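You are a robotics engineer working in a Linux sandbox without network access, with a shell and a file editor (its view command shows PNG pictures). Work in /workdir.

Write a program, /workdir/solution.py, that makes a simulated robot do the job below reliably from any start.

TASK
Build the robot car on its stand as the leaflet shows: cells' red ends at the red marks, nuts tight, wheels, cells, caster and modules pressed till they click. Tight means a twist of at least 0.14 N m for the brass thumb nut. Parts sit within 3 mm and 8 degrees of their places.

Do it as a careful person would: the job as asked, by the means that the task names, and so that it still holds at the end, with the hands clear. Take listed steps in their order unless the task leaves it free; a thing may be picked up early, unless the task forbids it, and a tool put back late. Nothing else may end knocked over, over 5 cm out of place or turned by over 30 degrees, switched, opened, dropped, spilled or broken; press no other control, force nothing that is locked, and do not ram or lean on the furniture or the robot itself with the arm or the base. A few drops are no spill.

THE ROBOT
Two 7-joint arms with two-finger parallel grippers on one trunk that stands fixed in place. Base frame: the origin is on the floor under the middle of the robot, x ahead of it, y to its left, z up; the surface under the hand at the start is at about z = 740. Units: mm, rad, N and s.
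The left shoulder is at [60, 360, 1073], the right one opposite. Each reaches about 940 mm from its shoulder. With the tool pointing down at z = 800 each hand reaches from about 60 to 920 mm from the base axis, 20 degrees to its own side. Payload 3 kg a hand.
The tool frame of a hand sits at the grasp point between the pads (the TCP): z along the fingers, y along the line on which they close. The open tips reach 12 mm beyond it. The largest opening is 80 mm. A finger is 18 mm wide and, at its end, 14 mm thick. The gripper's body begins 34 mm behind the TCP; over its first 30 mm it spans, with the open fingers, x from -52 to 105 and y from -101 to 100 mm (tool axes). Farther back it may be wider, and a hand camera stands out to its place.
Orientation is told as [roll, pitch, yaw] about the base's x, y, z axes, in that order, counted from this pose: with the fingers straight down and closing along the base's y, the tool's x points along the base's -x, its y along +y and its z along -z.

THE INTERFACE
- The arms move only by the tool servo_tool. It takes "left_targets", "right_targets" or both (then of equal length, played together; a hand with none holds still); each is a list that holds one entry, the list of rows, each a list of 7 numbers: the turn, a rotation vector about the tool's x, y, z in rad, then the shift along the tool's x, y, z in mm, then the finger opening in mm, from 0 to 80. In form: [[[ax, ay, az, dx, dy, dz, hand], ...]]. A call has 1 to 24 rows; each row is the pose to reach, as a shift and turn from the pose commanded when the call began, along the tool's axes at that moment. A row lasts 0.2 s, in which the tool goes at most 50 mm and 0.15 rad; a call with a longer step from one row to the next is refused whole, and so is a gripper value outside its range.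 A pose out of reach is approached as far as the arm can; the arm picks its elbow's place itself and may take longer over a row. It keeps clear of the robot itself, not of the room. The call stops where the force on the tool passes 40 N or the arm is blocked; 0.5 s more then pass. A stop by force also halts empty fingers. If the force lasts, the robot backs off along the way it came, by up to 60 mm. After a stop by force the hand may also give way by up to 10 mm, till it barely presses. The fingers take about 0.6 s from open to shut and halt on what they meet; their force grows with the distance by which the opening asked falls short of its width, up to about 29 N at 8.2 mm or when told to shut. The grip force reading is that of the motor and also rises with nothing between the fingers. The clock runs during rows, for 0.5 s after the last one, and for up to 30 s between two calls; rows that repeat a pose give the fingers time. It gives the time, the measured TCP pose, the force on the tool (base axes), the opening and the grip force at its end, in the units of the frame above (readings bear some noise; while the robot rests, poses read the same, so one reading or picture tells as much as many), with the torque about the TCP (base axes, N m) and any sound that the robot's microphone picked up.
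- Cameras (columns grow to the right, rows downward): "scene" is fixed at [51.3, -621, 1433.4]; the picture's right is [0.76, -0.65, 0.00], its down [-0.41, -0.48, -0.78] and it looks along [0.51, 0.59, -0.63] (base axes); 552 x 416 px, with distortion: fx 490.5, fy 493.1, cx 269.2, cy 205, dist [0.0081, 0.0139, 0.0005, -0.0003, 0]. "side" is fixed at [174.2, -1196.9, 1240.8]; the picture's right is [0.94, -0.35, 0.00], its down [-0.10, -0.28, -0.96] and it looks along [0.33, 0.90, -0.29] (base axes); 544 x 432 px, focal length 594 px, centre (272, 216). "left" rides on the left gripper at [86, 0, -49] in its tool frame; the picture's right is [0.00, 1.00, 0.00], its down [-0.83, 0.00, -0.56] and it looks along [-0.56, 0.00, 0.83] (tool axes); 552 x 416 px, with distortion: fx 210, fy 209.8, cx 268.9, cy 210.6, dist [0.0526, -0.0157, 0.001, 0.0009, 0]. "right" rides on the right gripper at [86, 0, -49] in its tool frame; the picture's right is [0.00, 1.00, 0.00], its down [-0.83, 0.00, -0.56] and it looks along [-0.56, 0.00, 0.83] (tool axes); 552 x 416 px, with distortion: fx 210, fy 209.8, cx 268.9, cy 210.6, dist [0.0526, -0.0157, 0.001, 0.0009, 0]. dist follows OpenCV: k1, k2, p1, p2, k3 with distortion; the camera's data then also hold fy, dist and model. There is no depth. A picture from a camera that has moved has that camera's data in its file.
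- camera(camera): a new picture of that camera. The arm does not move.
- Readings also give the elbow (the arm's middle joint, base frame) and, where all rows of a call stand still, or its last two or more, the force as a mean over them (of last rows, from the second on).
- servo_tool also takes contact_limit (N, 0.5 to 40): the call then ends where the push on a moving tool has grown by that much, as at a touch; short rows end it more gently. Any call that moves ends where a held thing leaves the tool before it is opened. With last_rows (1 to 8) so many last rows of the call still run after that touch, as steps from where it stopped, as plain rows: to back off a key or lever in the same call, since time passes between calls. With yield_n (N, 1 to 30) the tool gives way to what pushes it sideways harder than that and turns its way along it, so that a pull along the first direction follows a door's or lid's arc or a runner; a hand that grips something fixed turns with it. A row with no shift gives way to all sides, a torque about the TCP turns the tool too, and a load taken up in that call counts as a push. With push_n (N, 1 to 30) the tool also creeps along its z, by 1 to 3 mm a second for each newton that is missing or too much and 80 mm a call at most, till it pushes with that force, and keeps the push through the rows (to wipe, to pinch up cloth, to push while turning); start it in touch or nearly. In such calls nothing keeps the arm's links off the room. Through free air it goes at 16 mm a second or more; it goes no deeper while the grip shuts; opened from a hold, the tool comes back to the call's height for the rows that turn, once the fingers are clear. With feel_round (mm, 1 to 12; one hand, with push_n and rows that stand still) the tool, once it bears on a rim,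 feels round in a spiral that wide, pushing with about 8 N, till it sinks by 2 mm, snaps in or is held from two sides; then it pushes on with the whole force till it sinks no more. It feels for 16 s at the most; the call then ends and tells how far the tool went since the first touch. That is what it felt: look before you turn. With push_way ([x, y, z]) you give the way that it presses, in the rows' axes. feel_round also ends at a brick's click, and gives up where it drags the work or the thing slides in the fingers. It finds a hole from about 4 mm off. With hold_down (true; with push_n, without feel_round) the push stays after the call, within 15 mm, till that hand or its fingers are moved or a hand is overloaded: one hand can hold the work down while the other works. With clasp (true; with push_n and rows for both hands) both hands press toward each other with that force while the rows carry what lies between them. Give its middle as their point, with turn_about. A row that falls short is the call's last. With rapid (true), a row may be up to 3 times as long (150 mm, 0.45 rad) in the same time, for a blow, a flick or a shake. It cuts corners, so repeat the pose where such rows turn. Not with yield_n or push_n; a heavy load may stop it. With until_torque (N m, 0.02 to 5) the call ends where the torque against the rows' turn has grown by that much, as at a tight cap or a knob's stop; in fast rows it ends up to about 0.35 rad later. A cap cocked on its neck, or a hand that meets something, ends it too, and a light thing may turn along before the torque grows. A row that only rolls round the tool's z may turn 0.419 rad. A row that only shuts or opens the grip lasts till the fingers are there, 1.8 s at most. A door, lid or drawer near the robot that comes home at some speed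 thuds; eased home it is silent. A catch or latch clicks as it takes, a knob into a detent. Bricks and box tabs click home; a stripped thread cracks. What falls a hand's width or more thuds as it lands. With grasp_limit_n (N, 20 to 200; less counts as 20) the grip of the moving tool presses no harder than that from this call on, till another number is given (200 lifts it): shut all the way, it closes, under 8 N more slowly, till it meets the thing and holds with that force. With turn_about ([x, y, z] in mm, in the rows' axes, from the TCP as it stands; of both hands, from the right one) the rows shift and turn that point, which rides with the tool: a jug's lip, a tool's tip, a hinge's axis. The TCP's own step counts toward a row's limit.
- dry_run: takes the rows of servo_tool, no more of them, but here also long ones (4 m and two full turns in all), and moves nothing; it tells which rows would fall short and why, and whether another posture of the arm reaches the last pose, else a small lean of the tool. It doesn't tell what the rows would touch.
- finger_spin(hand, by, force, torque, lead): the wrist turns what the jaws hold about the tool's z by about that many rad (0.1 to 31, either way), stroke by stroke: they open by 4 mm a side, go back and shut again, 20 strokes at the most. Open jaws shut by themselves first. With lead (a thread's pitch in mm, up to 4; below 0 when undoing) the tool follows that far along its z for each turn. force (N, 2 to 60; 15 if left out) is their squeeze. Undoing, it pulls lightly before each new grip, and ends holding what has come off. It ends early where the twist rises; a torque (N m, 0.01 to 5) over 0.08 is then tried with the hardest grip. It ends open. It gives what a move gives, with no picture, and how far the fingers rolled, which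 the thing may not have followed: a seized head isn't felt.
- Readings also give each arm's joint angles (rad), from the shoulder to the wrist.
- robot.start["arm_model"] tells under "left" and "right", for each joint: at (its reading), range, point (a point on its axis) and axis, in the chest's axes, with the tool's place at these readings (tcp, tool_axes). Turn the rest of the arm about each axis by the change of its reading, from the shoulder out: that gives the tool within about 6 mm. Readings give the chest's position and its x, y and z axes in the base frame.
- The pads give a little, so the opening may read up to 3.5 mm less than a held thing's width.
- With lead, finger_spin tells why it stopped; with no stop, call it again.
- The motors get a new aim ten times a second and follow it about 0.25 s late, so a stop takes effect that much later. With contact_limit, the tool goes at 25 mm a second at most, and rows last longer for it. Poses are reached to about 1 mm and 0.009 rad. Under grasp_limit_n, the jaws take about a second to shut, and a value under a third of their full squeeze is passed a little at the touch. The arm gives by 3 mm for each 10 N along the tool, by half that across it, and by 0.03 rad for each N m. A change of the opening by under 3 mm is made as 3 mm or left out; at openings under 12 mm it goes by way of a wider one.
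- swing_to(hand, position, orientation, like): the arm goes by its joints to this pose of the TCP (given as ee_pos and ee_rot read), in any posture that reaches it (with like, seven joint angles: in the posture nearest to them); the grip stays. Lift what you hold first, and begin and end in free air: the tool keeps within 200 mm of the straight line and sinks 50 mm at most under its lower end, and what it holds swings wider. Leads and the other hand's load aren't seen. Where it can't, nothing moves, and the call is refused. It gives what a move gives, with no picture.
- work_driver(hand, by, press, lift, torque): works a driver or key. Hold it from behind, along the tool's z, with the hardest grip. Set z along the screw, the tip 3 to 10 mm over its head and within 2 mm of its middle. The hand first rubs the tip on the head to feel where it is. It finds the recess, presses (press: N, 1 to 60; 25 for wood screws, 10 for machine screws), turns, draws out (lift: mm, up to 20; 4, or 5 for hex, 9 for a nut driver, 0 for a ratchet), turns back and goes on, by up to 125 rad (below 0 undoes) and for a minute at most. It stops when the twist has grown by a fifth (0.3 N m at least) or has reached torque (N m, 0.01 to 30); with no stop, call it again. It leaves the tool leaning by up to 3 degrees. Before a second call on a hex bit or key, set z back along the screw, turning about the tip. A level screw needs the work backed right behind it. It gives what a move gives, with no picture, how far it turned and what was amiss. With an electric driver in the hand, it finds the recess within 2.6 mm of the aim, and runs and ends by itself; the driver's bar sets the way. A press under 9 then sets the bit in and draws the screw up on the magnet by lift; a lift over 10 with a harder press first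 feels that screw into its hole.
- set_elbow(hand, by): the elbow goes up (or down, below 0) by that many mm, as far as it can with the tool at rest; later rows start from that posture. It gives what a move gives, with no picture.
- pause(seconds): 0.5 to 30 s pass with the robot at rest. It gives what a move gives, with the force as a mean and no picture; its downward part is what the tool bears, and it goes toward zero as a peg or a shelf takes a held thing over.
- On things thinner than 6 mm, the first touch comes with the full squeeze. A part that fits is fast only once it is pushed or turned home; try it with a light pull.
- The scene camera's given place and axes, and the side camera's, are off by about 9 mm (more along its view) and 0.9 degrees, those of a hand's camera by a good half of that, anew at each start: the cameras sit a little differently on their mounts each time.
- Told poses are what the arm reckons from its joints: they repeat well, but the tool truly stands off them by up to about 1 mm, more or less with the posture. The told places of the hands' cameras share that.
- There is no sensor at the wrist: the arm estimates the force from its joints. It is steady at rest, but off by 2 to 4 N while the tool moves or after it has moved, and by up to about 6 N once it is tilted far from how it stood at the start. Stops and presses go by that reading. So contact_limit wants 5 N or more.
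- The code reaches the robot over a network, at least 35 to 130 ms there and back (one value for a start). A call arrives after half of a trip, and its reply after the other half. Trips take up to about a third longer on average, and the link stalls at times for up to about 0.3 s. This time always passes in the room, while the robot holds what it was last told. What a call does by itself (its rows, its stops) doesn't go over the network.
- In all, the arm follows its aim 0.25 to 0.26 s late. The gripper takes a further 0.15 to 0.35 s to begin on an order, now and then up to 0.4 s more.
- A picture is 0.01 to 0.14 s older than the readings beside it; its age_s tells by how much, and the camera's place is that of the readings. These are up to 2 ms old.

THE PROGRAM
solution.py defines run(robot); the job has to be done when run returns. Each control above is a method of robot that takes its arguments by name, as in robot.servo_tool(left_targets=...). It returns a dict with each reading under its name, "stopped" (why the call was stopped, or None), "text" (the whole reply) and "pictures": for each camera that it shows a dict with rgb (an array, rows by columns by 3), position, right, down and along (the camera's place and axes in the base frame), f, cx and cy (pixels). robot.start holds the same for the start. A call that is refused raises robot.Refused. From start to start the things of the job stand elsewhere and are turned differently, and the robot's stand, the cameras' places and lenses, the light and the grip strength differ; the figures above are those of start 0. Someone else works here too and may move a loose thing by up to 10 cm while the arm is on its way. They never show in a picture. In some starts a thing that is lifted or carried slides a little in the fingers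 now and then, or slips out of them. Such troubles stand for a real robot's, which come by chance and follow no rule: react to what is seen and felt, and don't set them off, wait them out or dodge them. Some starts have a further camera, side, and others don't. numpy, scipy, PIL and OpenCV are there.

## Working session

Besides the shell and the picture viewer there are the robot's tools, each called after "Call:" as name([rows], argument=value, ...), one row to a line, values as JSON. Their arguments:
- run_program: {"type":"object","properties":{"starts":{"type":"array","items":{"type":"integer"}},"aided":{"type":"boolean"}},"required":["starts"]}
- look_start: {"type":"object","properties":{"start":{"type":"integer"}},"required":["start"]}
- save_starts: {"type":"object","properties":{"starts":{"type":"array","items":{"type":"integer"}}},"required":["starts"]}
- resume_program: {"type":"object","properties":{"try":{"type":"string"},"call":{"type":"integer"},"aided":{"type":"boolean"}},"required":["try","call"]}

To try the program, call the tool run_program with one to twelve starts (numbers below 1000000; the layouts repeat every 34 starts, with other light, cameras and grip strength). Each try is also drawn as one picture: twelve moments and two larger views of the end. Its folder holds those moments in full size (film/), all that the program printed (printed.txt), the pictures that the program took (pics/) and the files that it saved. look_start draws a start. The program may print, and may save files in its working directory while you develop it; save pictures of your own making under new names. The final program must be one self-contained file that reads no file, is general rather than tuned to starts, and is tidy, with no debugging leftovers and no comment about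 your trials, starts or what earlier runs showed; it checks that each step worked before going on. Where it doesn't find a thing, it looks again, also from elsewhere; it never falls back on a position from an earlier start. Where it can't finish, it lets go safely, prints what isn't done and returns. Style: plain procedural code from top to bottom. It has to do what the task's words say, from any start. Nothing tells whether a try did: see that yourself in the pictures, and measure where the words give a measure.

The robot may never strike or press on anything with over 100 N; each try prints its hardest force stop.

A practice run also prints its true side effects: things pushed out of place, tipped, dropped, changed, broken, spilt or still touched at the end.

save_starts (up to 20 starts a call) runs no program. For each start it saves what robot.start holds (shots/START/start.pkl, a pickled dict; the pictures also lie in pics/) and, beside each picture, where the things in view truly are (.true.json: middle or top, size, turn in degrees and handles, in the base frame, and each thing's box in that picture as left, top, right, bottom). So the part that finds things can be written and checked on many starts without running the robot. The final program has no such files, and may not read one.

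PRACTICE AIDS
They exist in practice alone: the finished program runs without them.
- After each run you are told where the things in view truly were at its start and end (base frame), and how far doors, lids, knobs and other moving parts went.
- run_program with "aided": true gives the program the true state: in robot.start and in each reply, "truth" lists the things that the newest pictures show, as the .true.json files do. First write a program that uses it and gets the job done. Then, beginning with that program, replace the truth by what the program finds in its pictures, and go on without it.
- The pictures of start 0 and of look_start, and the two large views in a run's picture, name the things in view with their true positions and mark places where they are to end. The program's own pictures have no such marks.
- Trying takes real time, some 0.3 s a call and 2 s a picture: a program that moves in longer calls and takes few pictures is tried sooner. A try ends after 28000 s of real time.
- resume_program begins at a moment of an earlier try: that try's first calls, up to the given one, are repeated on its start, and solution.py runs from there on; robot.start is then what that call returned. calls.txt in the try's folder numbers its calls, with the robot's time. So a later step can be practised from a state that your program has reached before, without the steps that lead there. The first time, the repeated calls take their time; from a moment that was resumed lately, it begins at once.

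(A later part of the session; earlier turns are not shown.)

View /workdir/v/end_a.png

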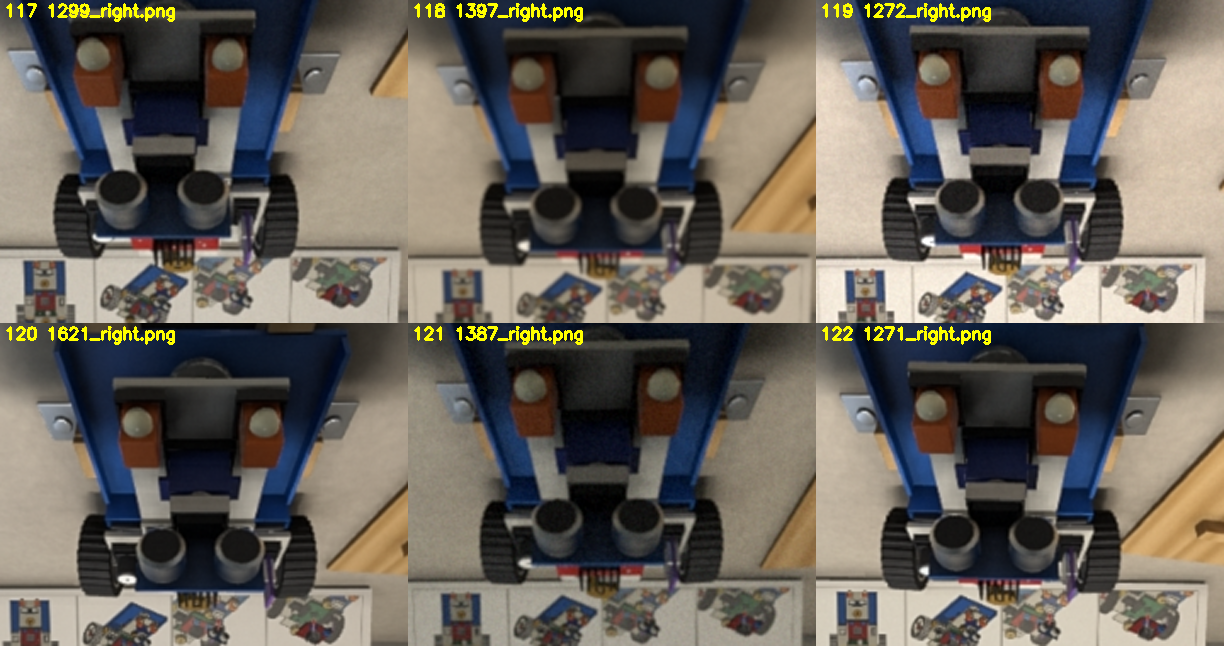

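View /workdir/v/end_b.png

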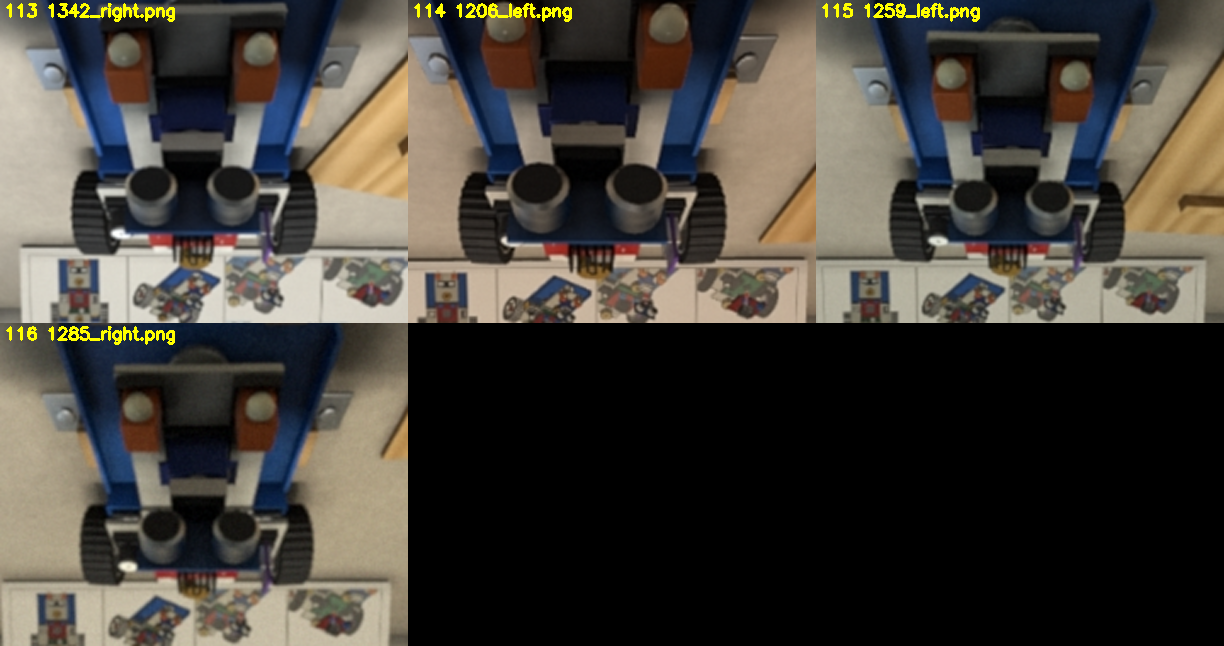

